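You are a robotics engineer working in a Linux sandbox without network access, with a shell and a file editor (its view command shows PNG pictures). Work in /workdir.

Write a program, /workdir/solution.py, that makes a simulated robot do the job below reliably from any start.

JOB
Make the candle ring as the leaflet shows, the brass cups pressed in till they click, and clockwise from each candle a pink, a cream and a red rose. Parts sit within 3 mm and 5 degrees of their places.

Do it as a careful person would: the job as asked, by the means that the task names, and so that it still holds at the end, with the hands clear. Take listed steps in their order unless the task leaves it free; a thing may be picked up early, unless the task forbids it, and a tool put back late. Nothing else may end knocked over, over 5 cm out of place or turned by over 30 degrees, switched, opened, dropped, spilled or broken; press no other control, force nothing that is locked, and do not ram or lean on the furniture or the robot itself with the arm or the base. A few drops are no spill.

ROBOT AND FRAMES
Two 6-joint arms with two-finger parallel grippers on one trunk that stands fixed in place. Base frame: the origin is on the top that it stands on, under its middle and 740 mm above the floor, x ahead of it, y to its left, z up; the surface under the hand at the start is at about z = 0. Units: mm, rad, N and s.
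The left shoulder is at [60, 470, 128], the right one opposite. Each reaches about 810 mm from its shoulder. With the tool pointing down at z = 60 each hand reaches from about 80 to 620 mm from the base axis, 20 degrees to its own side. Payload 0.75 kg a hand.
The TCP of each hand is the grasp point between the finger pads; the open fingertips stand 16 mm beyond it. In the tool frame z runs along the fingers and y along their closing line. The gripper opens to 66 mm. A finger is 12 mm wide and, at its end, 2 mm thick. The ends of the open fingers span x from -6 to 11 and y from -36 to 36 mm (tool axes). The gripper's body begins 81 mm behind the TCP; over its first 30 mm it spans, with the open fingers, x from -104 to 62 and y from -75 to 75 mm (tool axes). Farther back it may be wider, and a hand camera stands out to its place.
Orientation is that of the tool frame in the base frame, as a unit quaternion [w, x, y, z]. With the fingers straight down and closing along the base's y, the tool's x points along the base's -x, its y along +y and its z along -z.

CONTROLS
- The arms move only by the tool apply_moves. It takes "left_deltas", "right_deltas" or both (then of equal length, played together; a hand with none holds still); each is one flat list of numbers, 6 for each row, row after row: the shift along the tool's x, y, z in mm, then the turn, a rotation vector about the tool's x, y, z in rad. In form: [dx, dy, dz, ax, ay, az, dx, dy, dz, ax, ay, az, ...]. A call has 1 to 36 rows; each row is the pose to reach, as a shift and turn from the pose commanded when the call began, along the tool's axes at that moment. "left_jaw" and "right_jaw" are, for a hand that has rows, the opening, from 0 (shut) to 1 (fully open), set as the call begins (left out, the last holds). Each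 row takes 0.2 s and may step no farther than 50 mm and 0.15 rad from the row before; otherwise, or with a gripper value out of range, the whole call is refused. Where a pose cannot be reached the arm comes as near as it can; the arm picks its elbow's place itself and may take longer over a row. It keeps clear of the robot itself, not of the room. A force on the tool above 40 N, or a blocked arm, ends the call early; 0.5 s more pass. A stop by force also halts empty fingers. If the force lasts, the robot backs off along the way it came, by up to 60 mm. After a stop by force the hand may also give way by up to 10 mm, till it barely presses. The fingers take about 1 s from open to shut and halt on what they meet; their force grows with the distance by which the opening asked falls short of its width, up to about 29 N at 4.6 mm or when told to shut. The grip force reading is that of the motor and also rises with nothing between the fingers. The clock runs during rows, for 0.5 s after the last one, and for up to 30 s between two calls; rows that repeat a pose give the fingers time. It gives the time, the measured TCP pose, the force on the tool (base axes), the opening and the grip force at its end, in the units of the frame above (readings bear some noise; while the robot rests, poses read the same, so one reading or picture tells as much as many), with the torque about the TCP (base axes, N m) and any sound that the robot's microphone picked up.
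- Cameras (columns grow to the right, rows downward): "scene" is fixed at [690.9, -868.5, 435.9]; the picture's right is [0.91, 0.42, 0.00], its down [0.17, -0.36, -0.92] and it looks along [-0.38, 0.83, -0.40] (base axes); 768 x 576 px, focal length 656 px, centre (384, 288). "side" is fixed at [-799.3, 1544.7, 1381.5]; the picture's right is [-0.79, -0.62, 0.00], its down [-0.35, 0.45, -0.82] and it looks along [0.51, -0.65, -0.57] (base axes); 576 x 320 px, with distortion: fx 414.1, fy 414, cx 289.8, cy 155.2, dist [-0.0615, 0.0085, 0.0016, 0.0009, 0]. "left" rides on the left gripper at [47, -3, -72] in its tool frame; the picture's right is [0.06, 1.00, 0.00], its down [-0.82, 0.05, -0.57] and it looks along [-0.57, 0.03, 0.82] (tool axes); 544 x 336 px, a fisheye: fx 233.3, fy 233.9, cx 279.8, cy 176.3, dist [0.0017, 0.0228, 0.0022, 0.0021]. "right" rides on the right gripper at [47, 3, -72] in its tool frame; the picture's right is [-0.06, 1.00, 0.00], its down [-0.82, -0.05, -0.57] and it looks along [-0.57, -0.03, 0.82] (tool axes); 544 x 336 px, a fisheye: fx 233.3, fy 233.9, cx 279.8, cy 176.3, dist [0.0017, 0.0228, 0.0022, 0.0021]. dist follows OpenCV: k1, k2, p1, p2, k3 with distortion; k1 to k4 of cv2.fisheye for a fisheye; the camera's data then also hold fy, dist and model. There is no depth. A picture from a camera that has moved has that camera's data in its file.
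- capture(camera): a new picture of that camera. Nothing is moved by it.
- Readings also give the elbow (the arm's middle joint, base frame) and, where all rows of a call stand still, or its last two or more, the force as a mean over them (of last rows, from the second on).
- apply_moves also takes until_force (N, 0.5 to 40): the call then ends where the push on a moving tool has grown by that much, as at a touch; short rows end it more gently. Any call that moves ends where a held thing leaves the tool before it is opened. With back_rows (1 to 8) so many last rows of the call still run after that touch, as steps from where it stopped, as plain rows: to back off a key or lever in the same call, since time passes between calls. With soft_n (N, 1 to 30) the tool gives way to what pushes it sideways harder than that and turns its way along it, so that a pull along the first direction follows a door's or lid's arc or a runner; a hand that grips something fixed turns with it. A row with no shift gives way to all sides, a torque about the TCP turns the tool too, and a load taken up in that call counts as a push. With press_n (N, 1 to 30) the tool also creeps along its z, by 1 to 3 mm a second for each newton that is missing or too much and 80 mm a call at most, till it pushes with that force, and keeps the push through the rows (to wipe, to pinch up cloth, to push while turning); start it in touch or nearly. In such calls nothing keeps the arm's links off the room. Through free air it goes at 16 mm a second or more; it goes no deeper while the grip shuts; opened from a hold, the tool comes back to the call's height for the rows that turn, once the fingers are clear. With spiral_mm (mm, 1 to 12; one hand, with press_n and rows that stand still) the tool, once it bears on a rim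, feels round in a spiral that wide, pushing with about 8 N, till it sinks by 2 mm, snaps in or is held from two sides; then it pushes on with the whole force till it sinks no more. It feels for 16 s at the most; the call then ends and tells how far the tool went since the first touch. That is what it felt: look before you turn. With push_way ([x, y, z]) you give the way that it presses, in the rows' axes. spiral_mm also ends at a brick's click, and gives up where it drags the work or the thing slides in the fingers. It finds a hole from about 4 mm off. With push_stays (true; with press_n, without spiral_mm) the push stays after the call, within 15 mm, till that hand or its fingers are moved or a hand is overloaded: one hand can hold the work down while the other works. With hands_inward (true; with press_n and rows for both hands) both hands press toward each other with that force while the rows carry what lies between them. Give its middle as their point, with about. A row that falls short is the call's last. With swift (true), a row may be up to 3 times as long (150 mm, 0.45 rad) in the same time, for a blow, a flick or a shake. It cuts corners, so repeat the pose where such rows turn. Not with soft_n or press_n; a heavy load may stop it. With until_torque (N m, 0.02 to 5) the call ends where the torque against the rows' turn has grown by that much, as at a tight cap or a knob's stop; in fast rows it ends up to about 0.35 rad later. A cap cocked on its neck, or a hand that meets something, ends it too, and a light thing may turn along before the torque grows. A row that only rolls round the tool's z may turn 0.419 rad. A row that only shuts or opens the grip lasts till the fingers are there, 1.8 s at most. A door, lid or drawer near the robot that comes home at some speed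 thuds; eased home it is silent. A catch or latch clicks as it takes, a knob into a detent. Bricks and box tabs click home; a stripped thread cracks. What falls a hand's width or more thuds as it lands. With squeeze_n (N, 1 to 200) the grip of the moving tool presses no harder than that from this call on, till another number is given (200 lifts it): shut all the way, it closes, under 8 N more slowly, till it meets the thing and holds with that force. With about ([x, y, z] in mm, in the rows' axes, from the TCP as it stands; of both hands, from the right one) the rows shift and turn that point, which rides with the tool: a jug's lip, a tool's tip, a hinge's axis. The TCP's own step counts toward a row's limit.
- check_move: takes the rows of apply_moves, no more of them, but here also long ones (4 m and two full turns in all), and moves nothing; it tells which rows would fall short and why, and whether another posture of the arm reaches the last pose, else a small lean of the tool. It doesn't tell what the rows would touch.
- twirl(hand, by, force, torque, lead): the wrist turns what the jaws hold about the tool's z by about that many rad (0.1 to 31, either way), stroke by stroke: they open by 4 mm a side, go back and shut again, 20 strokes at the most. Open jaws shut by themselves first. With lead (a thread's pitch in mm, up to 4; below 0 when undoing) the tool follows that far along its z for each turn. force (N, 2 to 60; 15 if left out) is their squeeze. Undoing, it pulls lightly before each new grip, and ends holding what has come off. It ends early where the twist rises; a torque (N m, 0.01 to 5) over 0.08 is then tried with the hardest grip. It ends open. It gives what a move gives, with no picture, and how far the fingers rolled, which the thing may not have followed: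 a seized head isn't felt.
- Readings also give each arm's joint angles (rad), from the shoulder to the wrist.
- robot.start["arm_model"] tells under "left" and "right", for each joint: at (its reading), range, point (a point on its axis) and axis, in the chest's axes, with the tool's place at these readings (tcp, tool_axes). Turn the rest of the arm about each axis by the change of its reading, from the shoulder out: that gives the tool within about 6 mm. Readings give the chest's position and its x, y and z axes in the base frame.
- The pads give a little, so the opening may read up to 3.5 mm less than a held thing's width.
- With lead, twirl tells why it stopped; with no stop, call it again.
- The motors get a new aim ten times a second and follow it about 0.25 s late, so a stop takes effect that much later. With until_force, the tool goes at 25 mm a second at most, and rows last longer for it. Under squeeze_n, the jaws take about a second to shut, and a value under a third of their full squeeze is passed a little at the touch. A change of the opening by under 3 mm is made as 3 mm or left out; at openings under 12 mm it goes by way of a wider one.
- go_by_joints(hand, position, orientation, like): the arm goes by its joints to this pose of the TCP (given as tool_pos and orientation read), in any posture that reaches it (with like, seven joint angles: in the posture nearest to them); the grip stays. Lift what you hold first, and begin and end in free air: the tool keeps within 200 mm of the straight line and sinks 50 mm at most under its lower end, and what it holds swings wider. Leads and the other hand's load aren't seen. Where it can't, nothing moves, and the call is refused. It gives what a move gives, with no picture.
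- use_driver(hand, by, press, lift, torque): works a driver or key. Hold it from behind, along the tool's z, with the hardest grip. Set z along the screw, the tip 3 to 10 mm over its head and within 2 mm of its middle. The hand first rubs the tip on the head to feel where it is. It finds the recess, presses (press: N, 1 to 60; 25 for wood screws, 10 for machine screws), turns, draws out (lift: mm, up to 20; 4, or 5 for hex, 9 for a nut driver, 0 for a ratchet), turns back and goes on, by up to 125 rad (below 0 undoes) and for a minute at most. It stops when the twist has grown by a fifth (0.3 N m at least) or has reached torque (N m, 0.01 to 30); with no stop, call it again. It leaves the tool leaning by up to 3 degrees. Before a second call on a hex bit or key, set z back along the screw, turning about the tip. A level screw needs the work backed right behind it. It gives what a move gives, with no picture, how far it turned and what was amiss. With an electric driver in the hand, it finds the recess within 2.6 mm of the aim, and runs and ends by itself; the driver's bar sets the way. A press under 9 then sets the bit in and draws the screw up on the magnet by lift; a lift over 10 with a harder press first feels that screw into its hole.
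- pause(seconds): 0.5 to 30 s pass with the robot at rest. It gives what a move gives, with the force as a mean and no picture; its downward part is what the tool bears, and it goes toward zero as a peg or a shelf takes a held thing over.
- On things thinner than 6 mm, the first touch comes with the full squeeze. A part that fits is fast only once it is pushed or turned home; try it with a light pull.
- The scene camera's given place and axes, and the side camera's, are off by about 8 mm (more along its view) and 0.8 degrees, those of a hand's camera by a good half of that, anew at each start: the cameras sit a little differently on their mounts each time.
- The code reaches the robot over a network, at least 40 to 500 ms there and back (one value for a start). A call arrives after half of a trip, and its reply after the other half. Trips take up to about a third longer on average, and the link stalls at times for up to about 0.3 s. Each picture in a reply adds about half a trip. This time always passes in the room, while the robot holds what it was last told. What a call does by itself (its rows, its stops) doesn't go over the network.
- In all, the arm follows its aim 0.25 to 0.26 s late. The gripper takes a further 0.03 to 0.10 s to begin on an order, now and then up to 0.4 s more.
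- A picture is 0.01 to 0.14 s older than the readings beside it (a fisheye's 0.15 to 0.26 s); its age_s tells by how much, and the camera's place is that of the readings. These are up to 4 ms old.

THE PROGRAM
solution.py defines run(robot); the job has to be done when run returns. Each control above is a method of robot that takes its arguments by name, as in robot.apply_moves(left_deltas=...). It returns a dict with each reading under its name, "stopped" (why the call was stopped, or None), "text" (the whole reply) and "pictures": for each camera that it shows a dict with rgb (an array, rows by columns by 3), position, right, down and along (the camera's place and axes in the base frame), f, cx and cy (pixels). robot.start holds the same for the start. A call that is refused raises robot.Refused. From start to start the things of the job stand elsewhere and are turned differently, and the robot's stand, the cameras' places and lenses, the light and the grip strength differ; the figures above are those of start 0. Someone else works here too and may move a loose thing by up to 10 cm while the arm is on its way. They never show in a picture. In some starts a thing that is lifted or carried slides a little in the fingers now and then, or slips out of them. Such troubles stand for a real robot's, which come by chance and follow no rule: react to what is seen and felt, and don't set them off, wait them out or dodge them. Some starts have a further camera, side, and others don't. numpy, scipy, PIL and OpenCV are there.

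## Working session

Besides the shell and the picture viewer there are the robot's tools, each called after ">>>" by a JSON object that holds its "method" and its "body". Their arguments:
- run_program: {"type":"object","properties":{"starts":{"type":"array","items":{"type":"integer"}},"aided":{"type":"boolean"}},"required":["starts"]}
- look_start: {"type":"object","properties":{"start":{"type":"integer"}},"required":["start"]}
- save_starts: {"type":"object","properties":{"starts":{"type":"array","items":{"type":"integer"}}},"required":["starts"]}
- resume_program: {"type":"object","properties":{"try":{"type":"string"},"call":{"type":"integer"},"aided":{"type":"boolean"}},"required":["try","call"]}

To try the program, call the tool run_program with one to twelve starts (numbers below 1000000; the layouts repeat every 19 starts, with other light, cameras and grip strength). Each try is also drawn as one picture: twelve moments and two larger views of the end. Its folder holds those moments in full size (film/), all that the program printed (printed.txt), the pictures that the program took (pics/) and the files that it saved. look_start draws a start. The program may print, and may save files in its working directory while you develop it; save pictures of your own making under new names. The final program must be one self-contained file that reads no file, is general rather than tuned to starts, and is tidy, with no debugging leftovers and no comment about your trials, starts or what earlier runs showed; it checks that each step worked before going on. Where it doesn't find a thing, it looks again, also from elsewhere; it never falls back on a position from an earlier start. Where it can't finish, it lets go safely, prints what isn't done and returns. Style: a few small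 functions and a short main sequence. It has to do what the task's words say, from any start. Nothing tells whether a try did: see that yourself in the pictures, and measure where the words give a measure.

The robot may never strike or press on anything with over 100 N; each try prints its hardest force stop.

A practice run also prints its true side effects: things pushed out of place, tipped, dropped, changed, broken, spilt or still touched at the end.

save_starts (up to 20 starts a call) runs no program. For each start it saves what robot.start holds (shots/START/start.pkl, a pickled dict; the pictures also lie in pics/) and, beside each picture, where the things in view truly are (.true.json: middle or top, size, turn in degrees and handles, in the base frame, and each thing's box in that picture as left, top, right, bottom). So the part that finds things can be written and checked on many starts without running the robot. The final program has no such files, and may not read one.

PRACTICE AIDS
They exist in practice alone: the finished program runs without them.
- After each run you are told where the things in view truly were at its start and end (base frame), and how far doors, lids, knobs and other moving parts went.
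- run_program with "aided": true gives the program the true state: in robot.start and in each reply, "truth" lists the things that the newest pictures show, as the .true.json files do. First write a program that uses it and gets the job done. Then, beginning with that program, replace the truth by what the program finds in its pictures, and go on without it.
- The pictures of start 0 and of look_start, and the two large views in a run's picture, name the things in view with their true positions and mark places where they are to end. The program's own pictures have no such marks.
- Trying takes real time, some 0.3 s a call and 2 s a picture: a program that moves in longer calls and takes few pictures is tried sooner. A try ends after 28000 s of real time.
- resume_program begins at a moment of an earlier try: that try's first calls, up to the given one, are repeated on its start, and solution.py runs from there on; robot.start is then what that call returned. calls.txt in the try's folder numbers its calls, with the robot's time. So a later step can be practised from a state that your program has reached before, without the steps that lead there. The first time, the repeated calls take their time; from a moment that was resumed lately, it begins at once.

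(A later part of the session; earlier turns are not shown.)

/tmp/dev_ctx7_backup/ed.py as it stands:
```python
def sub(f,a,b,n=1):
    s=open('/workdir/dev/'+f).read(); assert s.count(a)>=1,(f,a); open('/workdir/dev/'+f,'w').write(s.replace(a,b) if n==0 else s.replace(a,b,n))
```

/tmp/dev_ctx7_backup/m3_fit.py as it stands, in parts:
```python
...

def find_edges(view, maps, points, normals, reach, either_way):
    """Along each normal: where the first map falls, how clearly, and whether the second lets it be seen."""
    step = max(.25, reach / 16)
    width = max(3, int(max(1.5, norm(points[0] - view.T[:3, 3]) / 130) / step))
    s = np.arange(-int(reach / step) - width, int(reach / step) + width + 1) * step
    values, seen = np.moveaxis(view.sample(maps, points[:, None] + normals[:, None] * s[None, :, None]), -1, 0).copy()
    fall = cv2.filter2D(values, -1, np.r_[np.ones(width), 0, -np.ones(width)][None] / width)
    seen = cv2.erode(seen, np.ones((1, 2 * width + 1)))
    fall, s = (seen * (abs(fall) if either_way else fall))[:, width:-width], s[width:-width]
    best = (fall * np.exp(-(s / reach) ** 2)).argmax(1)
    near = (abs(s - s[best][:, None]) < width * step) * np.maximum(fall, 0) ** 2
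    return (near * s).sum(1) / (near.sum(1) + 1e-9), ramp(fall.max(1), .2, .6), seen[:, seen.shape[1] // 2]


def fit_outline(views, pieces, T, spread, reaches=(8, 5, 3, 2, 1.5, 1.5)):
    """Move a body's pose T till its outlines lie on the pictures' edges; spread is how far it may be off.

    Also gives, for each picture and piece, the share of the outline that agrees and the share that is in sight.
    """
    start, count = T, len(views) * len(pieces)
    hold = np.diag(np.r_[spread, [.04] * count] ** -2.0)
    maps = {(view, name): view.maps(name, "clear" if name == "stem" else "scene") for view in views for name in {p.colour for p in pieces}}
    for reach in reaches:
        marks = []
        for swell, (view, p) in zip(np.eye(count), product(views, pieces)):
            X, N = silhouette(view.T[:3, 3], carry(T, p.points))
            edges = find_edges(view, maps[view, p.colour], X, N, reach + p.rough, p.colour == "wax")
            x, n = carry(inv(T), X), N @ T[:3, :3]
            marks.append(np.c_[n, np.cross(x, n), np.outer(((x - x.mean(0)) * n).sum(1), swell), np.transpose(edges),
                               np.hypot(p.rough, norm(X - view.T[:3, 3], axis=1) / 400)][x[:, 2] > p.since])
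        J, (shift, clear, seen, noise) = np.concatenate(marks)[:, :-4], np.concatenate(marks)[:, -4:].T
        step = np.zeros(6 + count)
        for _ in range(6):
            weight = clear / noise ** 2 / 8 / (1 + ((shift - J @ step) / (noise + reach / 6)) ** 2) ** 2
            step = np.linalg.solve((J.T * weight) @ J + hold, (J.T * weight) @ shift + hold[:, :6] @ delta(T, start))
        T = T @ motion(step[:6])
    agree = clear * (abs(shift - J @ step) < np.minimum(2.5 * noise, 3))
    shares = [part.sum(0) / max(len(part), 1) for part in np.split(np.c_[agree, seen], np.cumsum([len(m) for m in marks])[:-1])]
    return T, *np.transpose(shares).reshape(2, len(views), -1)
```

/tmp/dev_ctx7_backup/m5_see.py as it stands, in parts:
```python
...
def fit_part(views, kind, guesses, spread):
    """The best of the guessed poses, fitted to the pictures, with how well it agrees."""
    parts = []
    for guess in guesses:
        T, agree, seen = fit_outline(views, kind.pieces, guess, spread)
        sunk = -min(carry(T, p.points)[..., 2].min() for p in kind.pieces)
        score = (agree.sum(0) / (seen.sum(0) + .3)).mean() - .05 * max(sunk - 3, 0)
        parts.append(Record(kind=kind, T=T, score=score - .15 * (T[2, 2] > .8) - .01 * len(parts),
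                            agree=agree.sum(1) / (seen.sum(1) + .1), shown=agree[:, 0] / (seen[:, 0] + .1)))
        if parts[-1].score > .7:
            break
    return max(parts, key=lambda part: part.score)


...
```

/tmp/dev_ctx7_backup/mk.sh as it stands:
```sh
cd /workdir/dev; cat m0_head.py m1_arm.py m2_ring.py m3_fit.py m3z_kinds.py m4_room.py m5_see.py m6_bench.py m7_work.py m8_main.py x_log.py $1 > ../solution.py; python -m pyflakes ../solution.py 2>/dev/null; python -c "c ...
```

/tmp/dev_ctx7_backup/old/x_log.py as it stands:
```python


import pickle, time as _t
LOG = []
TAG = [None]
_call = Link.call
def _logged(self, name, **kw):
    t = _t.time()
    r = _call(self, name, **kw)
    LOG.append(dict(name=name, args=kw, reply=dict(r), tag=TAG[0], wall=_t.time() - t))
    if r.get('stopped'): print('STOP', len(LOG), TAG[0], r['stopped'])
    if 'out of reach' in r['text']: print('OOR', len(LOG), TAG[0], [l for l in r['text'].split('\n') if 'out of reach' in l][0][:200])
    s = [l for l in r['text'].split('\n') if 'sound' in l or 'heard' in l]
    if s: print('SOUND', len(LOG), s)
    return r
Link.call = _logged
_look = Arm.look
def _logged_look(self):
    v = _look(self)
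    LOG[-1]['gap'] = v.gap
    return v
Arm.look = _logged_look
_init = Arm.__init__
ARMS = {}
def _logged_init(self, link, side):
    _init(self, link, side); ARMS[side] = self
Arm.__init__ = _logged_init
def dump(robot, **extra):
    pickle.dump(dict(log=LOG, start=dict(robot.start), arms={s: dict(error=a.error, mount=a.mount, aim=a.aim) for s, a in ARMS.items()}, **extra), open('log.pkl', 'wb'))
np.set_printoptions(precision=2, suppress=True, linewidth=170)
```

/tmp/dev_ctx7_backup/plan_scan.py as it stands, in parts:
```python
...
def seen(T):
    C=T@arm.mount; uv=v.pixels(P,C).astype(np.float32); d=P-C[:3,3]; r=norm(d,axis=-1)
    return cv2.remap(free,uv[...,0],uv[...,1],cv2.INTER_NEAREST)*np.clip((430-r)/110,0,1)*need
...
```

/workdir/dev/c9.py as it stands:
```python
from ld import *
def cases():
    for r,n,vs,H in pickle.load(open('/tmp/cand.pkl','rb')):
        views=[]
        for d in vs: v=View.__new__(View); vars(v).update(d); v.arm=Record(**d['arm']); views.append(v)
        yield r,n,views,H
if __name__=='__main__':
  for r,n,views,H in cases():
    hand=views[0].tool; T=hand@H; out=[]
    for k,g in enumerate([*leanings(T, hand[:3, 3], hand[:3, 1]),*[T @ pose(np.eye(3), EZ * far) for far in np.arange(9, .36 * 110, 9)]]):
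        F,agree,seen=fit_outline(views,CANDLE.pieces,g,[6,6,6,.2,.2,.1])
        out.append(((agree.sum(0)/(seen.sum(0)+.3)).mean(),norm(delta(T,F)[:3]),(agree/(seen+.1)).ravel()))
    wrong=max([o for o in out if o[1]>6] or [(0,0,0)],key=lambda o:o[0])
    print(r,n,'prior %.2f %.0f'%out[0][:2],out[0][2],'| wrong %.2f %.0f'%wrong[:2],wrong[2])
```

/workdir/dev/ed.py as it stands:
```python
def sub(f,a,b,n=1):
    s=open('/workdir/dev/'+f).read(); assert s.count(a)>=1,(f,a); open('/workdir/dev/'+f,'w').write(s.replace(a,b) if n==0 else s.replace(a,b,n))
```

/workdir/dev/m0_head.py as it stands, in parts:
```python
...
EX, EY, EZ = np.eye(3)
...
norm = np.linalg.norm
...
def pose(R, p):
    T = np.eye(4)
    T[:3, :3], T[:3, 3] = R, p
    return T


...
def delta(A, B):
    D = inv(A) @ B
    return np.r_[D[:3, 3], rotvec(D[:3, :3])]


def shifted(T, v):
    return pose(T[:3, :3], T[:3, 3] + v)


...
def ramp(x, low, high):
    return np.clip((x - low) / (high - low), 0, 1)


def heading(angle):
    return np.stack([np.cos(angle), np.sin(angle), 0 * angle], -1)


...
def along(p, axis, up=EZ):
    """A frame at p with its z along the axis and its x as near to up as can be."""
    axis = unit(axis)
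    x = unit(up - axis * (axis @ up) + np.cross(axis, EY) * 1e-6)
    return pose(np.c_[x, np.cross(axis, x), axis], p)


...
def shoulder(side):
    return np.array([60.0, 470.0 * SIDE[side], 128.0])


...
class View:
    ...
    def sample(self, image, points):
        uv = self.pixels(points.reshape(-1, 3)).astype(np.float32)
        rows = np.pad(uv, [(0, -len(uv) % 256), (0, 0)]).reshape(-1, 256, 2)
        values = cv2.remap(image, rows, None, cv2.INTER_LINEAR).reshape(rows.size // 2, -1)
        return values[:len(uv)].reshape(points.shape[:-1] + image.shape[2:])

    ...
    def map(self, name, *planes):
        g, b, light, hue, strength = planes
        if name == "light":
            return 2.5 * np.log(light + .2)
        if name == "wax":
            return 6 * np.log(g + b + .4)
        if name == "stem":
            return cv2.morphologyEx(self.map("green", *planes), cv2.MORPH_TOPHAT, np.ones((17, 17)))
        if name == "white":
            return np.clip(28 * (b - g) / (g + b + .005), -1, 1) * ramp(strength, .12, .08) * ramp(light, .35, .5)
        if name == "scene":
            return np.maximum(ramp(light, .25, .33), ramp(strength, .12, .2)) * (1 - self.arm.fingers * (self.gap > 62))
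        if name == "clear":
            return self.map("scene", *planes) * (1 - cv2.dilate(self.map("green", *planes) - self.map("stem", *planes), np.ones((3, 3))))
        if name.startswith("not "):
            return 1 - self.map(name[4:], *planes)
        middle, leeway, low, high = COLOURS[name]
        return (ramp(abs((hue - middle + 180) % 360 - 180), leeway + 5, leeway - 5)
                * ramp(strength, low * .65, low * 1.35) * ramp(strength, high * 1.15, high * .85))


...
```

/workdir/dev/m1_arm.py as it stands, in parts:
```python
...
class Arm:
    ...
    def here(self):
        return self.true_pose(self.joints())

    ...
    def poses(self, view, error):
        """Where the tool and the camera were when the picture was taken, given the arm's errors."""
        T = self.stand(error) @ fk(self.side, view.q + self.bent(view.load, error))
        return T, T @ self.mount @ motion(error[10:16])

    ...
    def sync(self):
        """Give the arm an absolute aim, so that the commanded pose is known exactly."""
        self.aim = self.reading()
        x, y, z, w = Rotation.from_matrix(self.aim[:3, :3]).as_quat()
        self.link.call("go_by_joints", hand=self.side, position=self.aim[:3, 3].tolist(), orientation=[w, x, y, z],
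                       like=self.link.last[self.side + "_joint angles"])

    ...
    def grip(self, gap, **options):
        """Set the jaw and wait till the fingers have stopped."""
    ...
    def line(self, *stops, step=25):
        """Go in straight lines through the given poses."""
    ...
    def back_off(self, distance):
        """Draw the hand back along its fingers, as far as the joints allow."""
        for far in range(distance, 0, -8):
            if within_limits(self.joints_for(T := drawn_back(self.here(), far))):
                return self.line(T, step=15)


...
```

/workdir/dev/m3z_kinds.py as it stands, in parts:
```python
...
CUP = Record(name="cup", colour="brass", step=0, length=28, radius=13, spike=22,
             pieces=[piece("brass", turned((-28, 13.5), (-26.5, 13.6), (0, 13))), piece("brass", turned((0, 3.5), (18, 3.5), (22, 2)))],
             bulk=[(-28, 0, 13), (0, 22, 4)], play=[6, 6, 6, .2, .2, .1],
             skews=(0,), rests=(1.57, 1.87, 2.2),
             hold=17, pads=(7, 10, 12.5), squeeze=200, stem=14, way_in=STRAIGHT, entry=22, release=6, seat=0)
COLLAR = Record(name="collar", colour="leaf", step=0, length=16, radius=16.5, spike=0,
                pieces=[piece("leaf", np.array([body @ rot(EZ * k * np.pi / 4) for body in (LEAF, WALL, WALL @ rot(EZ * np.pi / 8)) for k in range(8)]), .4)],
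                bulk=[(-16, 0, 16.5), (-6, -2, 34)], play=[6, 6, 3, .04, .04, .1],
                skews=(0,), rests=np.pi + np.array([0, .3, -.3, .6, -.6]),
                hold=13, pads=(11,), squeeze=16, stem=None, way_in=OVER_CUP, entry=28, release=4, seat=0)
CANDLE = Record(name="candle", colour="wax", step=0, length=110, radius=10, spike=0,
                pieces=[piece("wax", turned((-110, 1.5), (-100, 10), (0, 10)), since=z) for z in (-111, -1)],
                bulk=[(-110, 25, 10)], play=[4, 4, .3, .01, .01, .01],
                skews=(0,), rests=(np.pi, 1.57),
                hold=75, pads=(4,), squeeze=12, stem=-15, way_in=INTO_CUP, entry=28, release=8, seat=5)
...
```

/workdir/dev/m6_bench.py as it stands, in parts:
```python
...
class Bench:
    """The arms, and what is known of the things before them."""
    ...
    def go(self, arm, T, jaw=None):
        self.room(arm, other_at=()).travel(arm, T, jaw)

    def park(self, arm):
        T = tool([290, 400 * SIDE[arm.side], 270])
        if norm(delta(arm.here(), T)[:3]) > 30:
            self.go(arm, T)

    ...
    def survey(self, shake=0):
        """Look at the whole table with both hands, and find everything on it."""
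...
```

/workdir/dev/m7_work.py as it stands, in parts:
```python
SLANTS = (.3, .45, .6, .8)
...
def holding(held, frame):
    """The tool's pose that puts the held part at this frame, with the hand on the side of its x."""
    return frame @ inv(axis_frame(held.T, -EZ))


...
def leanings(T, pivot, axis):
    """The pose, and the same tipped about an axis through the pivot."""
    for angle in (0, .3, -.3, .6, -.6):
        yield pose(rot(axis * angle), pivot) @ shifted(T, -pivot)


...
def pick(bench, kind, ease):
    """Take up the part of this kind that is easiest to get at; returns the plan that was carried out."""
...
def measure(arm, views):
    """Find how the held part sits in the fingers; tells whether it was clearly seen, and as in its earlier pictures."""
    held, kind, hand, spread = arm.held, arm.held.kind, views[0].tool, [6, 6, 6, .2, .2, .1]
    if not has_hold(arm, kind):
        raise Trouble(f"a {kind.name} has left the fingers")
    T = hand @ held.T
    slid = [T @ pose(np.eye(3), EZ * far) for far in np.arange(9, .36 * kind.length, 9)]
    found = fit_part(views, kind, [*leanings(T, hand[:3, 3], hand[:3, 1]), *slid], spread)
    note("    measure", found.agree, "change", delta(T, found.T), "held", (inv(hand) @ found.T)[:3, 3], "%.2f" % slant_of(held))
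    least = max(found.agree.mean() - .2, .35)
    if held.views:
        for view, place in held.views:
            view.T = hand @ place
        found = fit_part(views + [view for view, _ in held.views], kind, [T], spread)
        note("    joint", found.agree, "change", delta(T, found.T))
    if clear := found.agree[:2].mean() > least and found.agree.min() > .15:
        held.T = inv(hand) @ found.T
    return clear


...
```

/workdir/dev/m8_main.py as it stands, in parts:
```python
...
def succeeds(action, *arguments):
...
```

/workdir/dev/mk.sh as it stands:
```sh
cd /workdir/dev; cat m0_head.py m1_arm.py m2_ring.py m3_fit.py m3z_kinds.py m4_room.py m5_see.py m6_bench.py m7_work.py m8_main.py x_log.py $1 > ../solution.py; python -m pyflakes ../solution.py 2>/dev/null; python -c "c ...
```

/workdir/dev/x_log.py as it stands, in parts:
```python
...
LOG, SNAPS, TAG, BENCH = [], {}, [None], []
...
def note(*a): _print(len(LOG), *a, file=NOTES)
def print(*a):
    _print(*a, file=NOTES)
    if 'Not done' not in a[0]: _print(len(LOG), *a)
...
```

View /tmp/a.png

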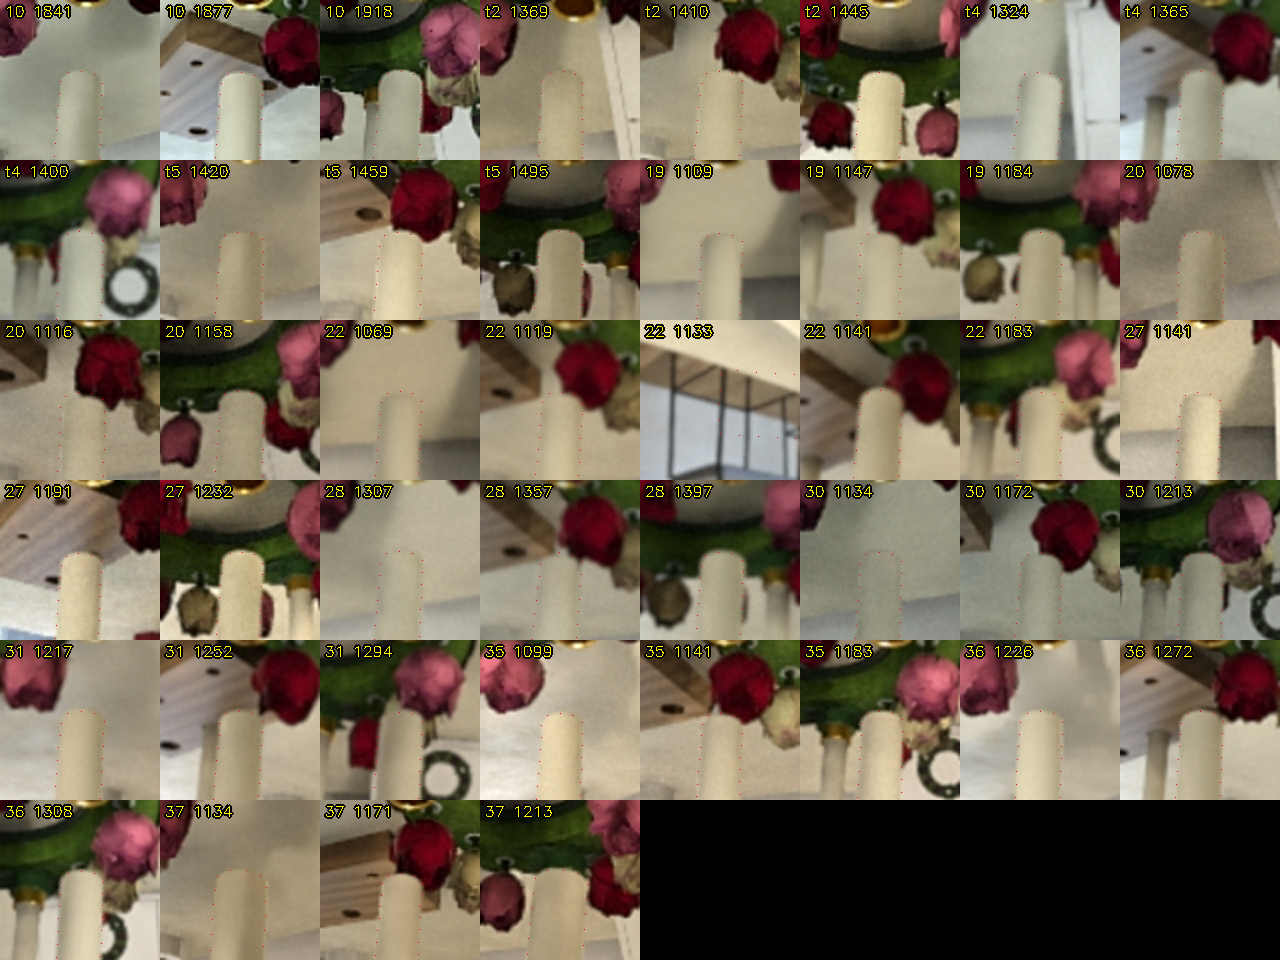

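```bash
cd /workdir/dev && python - <<'EOF'
from ed import sub
sub('m3_fit.py','def find_edges(view, maps, points, normals, reach, either_way):\n    """Along each normal: where the first map falls, how clearly, and whether the second lets it be seen."""','def find_edges(view, maps, points, normals, reach, wax):\n    """Along each normal: where the first map falls, how clearly, and whether the second lets it be seen.\n\n    Wax may be lighter or darker than what lies behind it, but it has no colour.\n    """')
sub('m3_fit.py','''    fall, s = (seen * (abs(fall) if either_way else fall))[:, width:-width], s[width:-width]
''','''    if wax:
        fall = abs(fall) * view.sample(maps, points - 5 * normals)[:, 2:]
    fall, s = (seen * fall)[:, width:-width], s[width:-width]
''')
sub('m3_fit.py','values, seen = np.moveaxis(','values, seen, _ = np.moveaxis(')
sub('m3_fit.py','"clear" if name == "stem" else "scene")','"clear" if name == "stem" else "scene", "plain")')
sub('m0_head.py','''        if name == "stem":
''','''        if name == "plain":
            return ramp(strength, .14, .08)
        if name == "stem":
''')
EOF
python c9.py | awk '{print $1,$2,$4,$5,"|",$0}' | sed 's/| 02.*| wrong/| wrong/' | cut -c1-90
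cat > c11.py <<'EOF'
from c9 import *
res={}
for r,n,views,H in cases():
    if n==1133: continue
    hand=views[0].tool; F,_,_=fit_outline(views,CANDLE.pieces,hand@H,[6,6,6,.2,.2,.1])
    for d in (0,6,12,18,25):
        T=F@pose(np.eye(3),-EZ*d)
        f=fit_part(views,CANDLE,[*leanings(T, hand[:3, 3], hand[:3, 1]),*[T @ pose(np.eye(3), EZ * far) for far in np.arange(9, .26 * 110, 9)]],[6,6,6,.2,.2,.1])
        res.setdefault(d,[]).append(norm(delta(F,f.T)[:3]))
for d,v in res.items(): print(d,np.sort(v)[-8:].round(1))
EOF
python c11.py
```

```text
021_start10 1841 0.77 2 | wrong 0.46 38 [0.63 0.   0.42 0.51]
021_start10 1877 0.88 1 | wrong 0.67 9 [0.7  0.77 0.79 0.58]
021_start10 1918 0.85 2 | wrong 0.44 19 [0.57 0.22 0.4  0.68]
021_start2 1369 0.69 11 | wrong 0.69 11 [0.81 1.01 0.64 0.46]
021_start2 1410 0.53 2 | wrong 0.40 24 [0.44 0.07 0.33 0.76]
021_start2 1445 0.81 1 | wrong 0.44 20 [0.58 0.   0.7  0.64]
021_start4 1324 0.55 1 | wrong 0.28 45 [0.48 0.09 0.36 0.28]
021_start4 1365 0.83 1 | wrong 0.65 7 [0.67 0.48 0.78 0.81]
021_start4 1400 0.68 1 | wrong 0.50 10 [0.71 0.47 0.66 0.26]
021_start5 1420 0.72 2 | wrong 0.44 13 [0.63 0.86 0.53 0.  ]
021_start5 1459 0.65 2 | wrong 0.50 11 [0.63 0.45 0.34 0.71]
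021_start5 1495 0.84 2 | wrong 0.39 36 [0.54 0.   0.56 0.49]
025_start19 1109 0.52 1 | wrong 0.29 9 [0.47 0.32 0.44 0.  ]
025_start19 1147 0.51 1 | wrong 0.45 35 [0.69 0.   0.26 0.54]
025_start19 1184 0.83 1 | wrong 0.48 17 [0.44 0.54 0.44 0.58]
025_start20 1078 0.67 2 | wrong 0.27 14 [0.41 0.24 0.48 0.  ]
025_start20 1116 0.58 3 | wrong 0.41 35 [0.67 0.   0.25 0.46]
025_start20 1158 0.85 1 | wrong 0.49 47 [0.44 0.23 0.54 1.09]
025_start22 1069 0.43 1 | wrong 0.32 36 [0.4  0.   0.29 0.51]
025_start22 1119 0.51 1 | wrong 0.55 50 [0.5  0.   0.25 0.91]
025_start22 1133 0.67 9 | wrong 0.75 48 [0.79 0.87 0.88 0.64]
025_start22 1141 0.87 1 | wrong 0.51 24 [0.59 0.   0.56 0.66]
025_start22 1183 0.61 2 | wrong 0.60 6 [0.65 0.52 0.61 0.78]
025_start27 1141 0.65 1 | wrong 0.39 10 [0.62 0.42 0.6  0.  ]
025_start27 1191 0.86 1 | wrong 0.47 41 [0.61 0.   0.6  0.65]
025_start27 1232 0.83 1 | wrong 0.45 8 [0.64 0.4  0.76 0.  ]
025_start28 1307 0.44 1 | wrong 0.22 13 [0.41 0.13 0.41 0.  ]
025_start28 1357 0.74 2 | wrong 0.49 41 [0.47 0.   0.3  0.74]
025_start28 1397 0.82 2 | wrong 0.56 10 [0.67 0.95 0.47 0.27]
025_start30 1134 0.42 2 | wrong 0.34 37 [0.43 0.   0.33 0.49]
025_start30 1172 0.59 1 | wrong 0.39 21 [0.45 0.22 0.34 0.65]
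025_start30 1213 0.67 1 | wrong 0.48 44 [0.35 0.26 0.6  0.93]
025_start31 1217 0.53 3 | wrong 0.44 38 [0.53 0.   0.51 0.64]
025_start31 1252 0.82 1 | wrong 0.61 13 [0.65 0.5  0.75 0.65]
025_start31 1294 0.72 2 | wrong 0.53 41 [0.28 0.   0.52 0.8 ]
025_start35 1099 0.60 2 | wrong 0.41 37 [0.55 0.   0.43 0.54]
025_start35 1141 0.62 1 | wrong 0.50 16 [0.73 0.44 0.3  0.64]
025_start35 1183 0.60 1 | wrong 0.46 23 [0.43 0.37 0.45 0.69]
025_start36 1226 0.70 1 | wrong 0.48 39 [0.58 0.   0.49 0.65]
025_start36 1272 0.82 1 | wrong 0.54 12 [0.63 0.31 0.69 0.59]
025_start36 1308 0.74 1 | wrong 0.49 26 [0.4  0.23 0.57 0.88]
025_start37 1134 0.57 2 | wrong 0.45 38 [0.47 0.   0.42 0.57]
025_start37 1171 0.75 0 | wrong 0.47 10 [0.8  0.65 0.3  0.29]
025_start37 1213 0.80 1 | wrong 0.45 42 [0.46 0.   0.25 0.72]
0 [0.2 0.2 0.2 0.2 0.3 0.3 0.6 0.8]
6 [0.4 0.4 0.6 0.6 0.6 0.8 0.9 1. ]
12 [0.7 0.7 0.8 0.9 0.9 1.  1.5 3.8]
18 [0.9 1.  1.  1.1 1.5 2.2 3.6 8.1]
25 [0.5 0.6 0.6 0.7 0.9 1.  1.5 1.9]
```

```bash
cd /workdir/dev && python - <<'EOF'
from ed import sub
sub('m5_see.py','- .01 * len(parts)','- .02 * len(parts)')
sub('m7_work.py','for far in np.arange(9, .36 * kind.length, 9)]','for far in (9, 18, 27) if far < kind.length / 3]')
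EOF
sed -n 98,122p ../runs/020_start6/printed.txt | cut -c1-230; sed -n 436,452p ../runs/020_start6/calls.txt | cut -c1-200; grep -B8 -A4 STOP ../runs/025_start31/notes.txt | cut -c1-200; sed -n 134,143p ../runs/025_start31/calls.txt | cut -c1-200
```

```text
403     lag [-0.07  0.36 -0.11]
407     offset [0.35 0.32] [-0.48  0.85  0.77] [0.04 0.  ]
413    ring 1 345670123456ab [0.21 0.09 0.04] miss [0.1 0.1 0.2 0.1 0.1 1.1 0.2 0.8 0.3 1.6 0.4 0.  0.4 0.2]
413     offset [0.44 0.38] [-0.08  0.41  0.6 ] [ 0.04 -0.01]
413 == collar 8 t=794 cpu=90 wall=1252 [373.07   1.98   0.09]
413   ease [-3.  -1.5  0.  -2. ] [-3.  -1.5  0.  -2. ]
424   pick right [ 215.73 -428.97    9.14] room 9.0 gap 51 shown [0.72 0.7 ] change [ 0.03 -0.25  0.67 -0.01  0.   -0.01]
428     at [ 0.65  0.4   0.47 -0.    0.01 -0.  ] room 9.0 gap 51
430     gap 33.3
435    ring 1 56789 [-0.41 -0.44 -0.24] miss [0.2 0.4 0.6 0.5 0.2]
441    ring 1 089ab56789 [-0.04  0.45  0.16] miss [0.8 0.5 0.1 0.3 0.1 0.4 0.5 0.9 0.1 0.4]
441     measure [0.76 0.6 ] change [ 0.52 -0.88  6.94  0.07  0.05 -0.09] held [13.83  0.08 26.59] 0.59
445 STOP collar 8 stopped in row 28 (right hand): the held thing left the tool; the commanded pose is now the measured one
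445 SOUND ['heard: thud']
Trouble: the right arm stopped: stopped in row 28 (right hand): the held thing left the tool; the commanded pose is now the measured one
452   put down [114.71 -25.73   9.01]
577    ring 2 789ab67802345678 [0.34 0.   0.05] miss [0.5 1.  0.3 0.7 0.3 0.3 0.  0.9 0.9 0.2 0.5 0.8 0.3 0.2 0.3 0.1]
577 plate white 1.1215179
577 plate wood 0.47047195
577 plate white 0.5048847
577 loose red rose [102.  66.  22.] 1.53; pink rose [187. 166.  24.] 1.53; pink rose [497. 196.  23.] 1.46; pink rose [401. 438.  22.] 1.46; cream rose [194. -75.  24.] 1.38; collar [140.   9.   8.] 1.38; red rose [464. 313.  22.]
577 == collar 8 t=1091 cpu=109 wall=1462 [372.96   2.     0.09]
577   ease [-3.  -1.5  0.  -2. ] [-7.  -5.5 -4.  -6. ]
579    check [142.61   7.79  15.59] left hand would fall short: row 6, 7, 8 (row 6: joint 6 at its end (1 is at the shoulder); short by 19.0 mm and 0.977 ra
581    check [142.7    9.34  15.53] left hand would fall short: row 6, 7, 8 (row 6: joint 6 at its end (1 is at the shoulder); short by 23.0 mm and 1.187 ra
436 839.4 s apply_moves
437 842.4 s apply_moves
438 843.9 s pause
439 844.1 s capture
440 845.7 s pause
441 845.9 s capture
442 850.0 s apply_moves
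443 851.3 s check_move
444 851.5 s check_move
445 857.9 s apply_moves
446 858.9 s go_by_joints
447 860.2 s apply_moves
448 861.6 s check_move
449 861.8 s check_move
450 863.5 s apply_moves
451 866.1 s apply_moves
452 867.6 s apply_moves
126 plate wood 0.43948603
126 plate white 0.5217264
126 loose collar [ 210. -416.    8.] 1.51; pink rose [503. 275.  23.] 1.46; collar [ 137. -205.    9.] 1.44; cream rose [127.  72.  22.] 1.43; pink rose [160. 264.  22.] 1.42; pink rose [560. -51.  22
126 == cup 0 t=247 cpu=20 wall=253 [349.86 -24.84   0.05]
126   ease [-inf -1.5  0.  -2. ] [-3.  -1.5  0.  -2. ]
132   pick right [ 127.62 -307.64   14.03] room 8.0 gap 44 shown [0.84 0.8 ] change [-0.17  0.02 -0.33 -0.01  0.05  0.01] needed 0.45 aside 0
136     at [-0.71  0.76 -0.83 -0.01  0.01  0.  ] room 9.0 gap 44
138     gap 25.9
139 STOP cup 0 stopped in row 5 (right hand): the held thing left the tool; the commanded pose is now the measured one
Trouble: the right arm stopped: stopped in row 5 (right hand): the held thing left the tool; the commanded pose is now the measured one
265    ring 2 89a78912346789ab [0.09 0.1  0.07] miss [0.2 0.2 0.1 0.1 0.4 0.3 0.3 0.4 0.3 0.2 0.3 0.1 0.2 0.5 0.5 0.4]
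265 plate white 0.94621044
265 plate wood 0.4524732
134 283.8 s apply_moves
135 285.8 s apply_moves
136 287.3 s apply_moves
137 288.8 s apply_moves
138 290.0 s apply_moves
139 292.3 s apply_moves
140 293.4 s go_by_joints
141 294.7 s apply_moves
142 296.8 s apply_moves
143 301.7 s apply_moves
```

```bash
cd /workdir/dev && cat > x_drop.py <<'EOF'

def _run(robot):
    bench = Bench(robot); rng = np.random.default_rng(int(robot.start['pictures']['left']['rgb'].sum()))
    for arm in bench.arms: arm.sync()
    bench.survey()
    for kind in (CANDLE, CANDLE, CANDLE, COLLAR, CUP, COLLAR):
        try:
            TAG[0] = 'drop ' + kind.name
            plan = pick(bench, kind, {arm: {s: -10 * abs(s - .6) for s in SLANTS} for arm in bench.arms}); arm = plan.arm
            mode = rng.choice(3) if kind is CANDLE else 2
            if mode == 0: arm.line(shifted(plan.poses[0], EZ * rng.uniform(40, 85) + rng.normal(size=3) * [4, 4, 0]))
            else:
                p = np.r_[bench.ring[:2], 0] + heading(np.array(rng.uniform(-2.6, -.8))) * rng.uniform(90, 200) + EZ * rng.uniform(110, 150)
                d = shoulder(arm.side) - p
                bench.go(arm, holding(arm.held, along(p, -EZ + rng.normal(size=3) * .12, d)))
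            note('DROP', kind.name, mode, arm.here()[:3, 3])
            arm.held = None; arm.grip(60); arm.back_off(50); bench.park(arm)
        except Trouble as t:
            print('Trouble', t); succeeds(clear_hands, bench)
    TAG[0] = 'after'; succeeds(bench.survey, 1)
EOF
sh mk.sh x_drop.py
```

```text
(no output)
```

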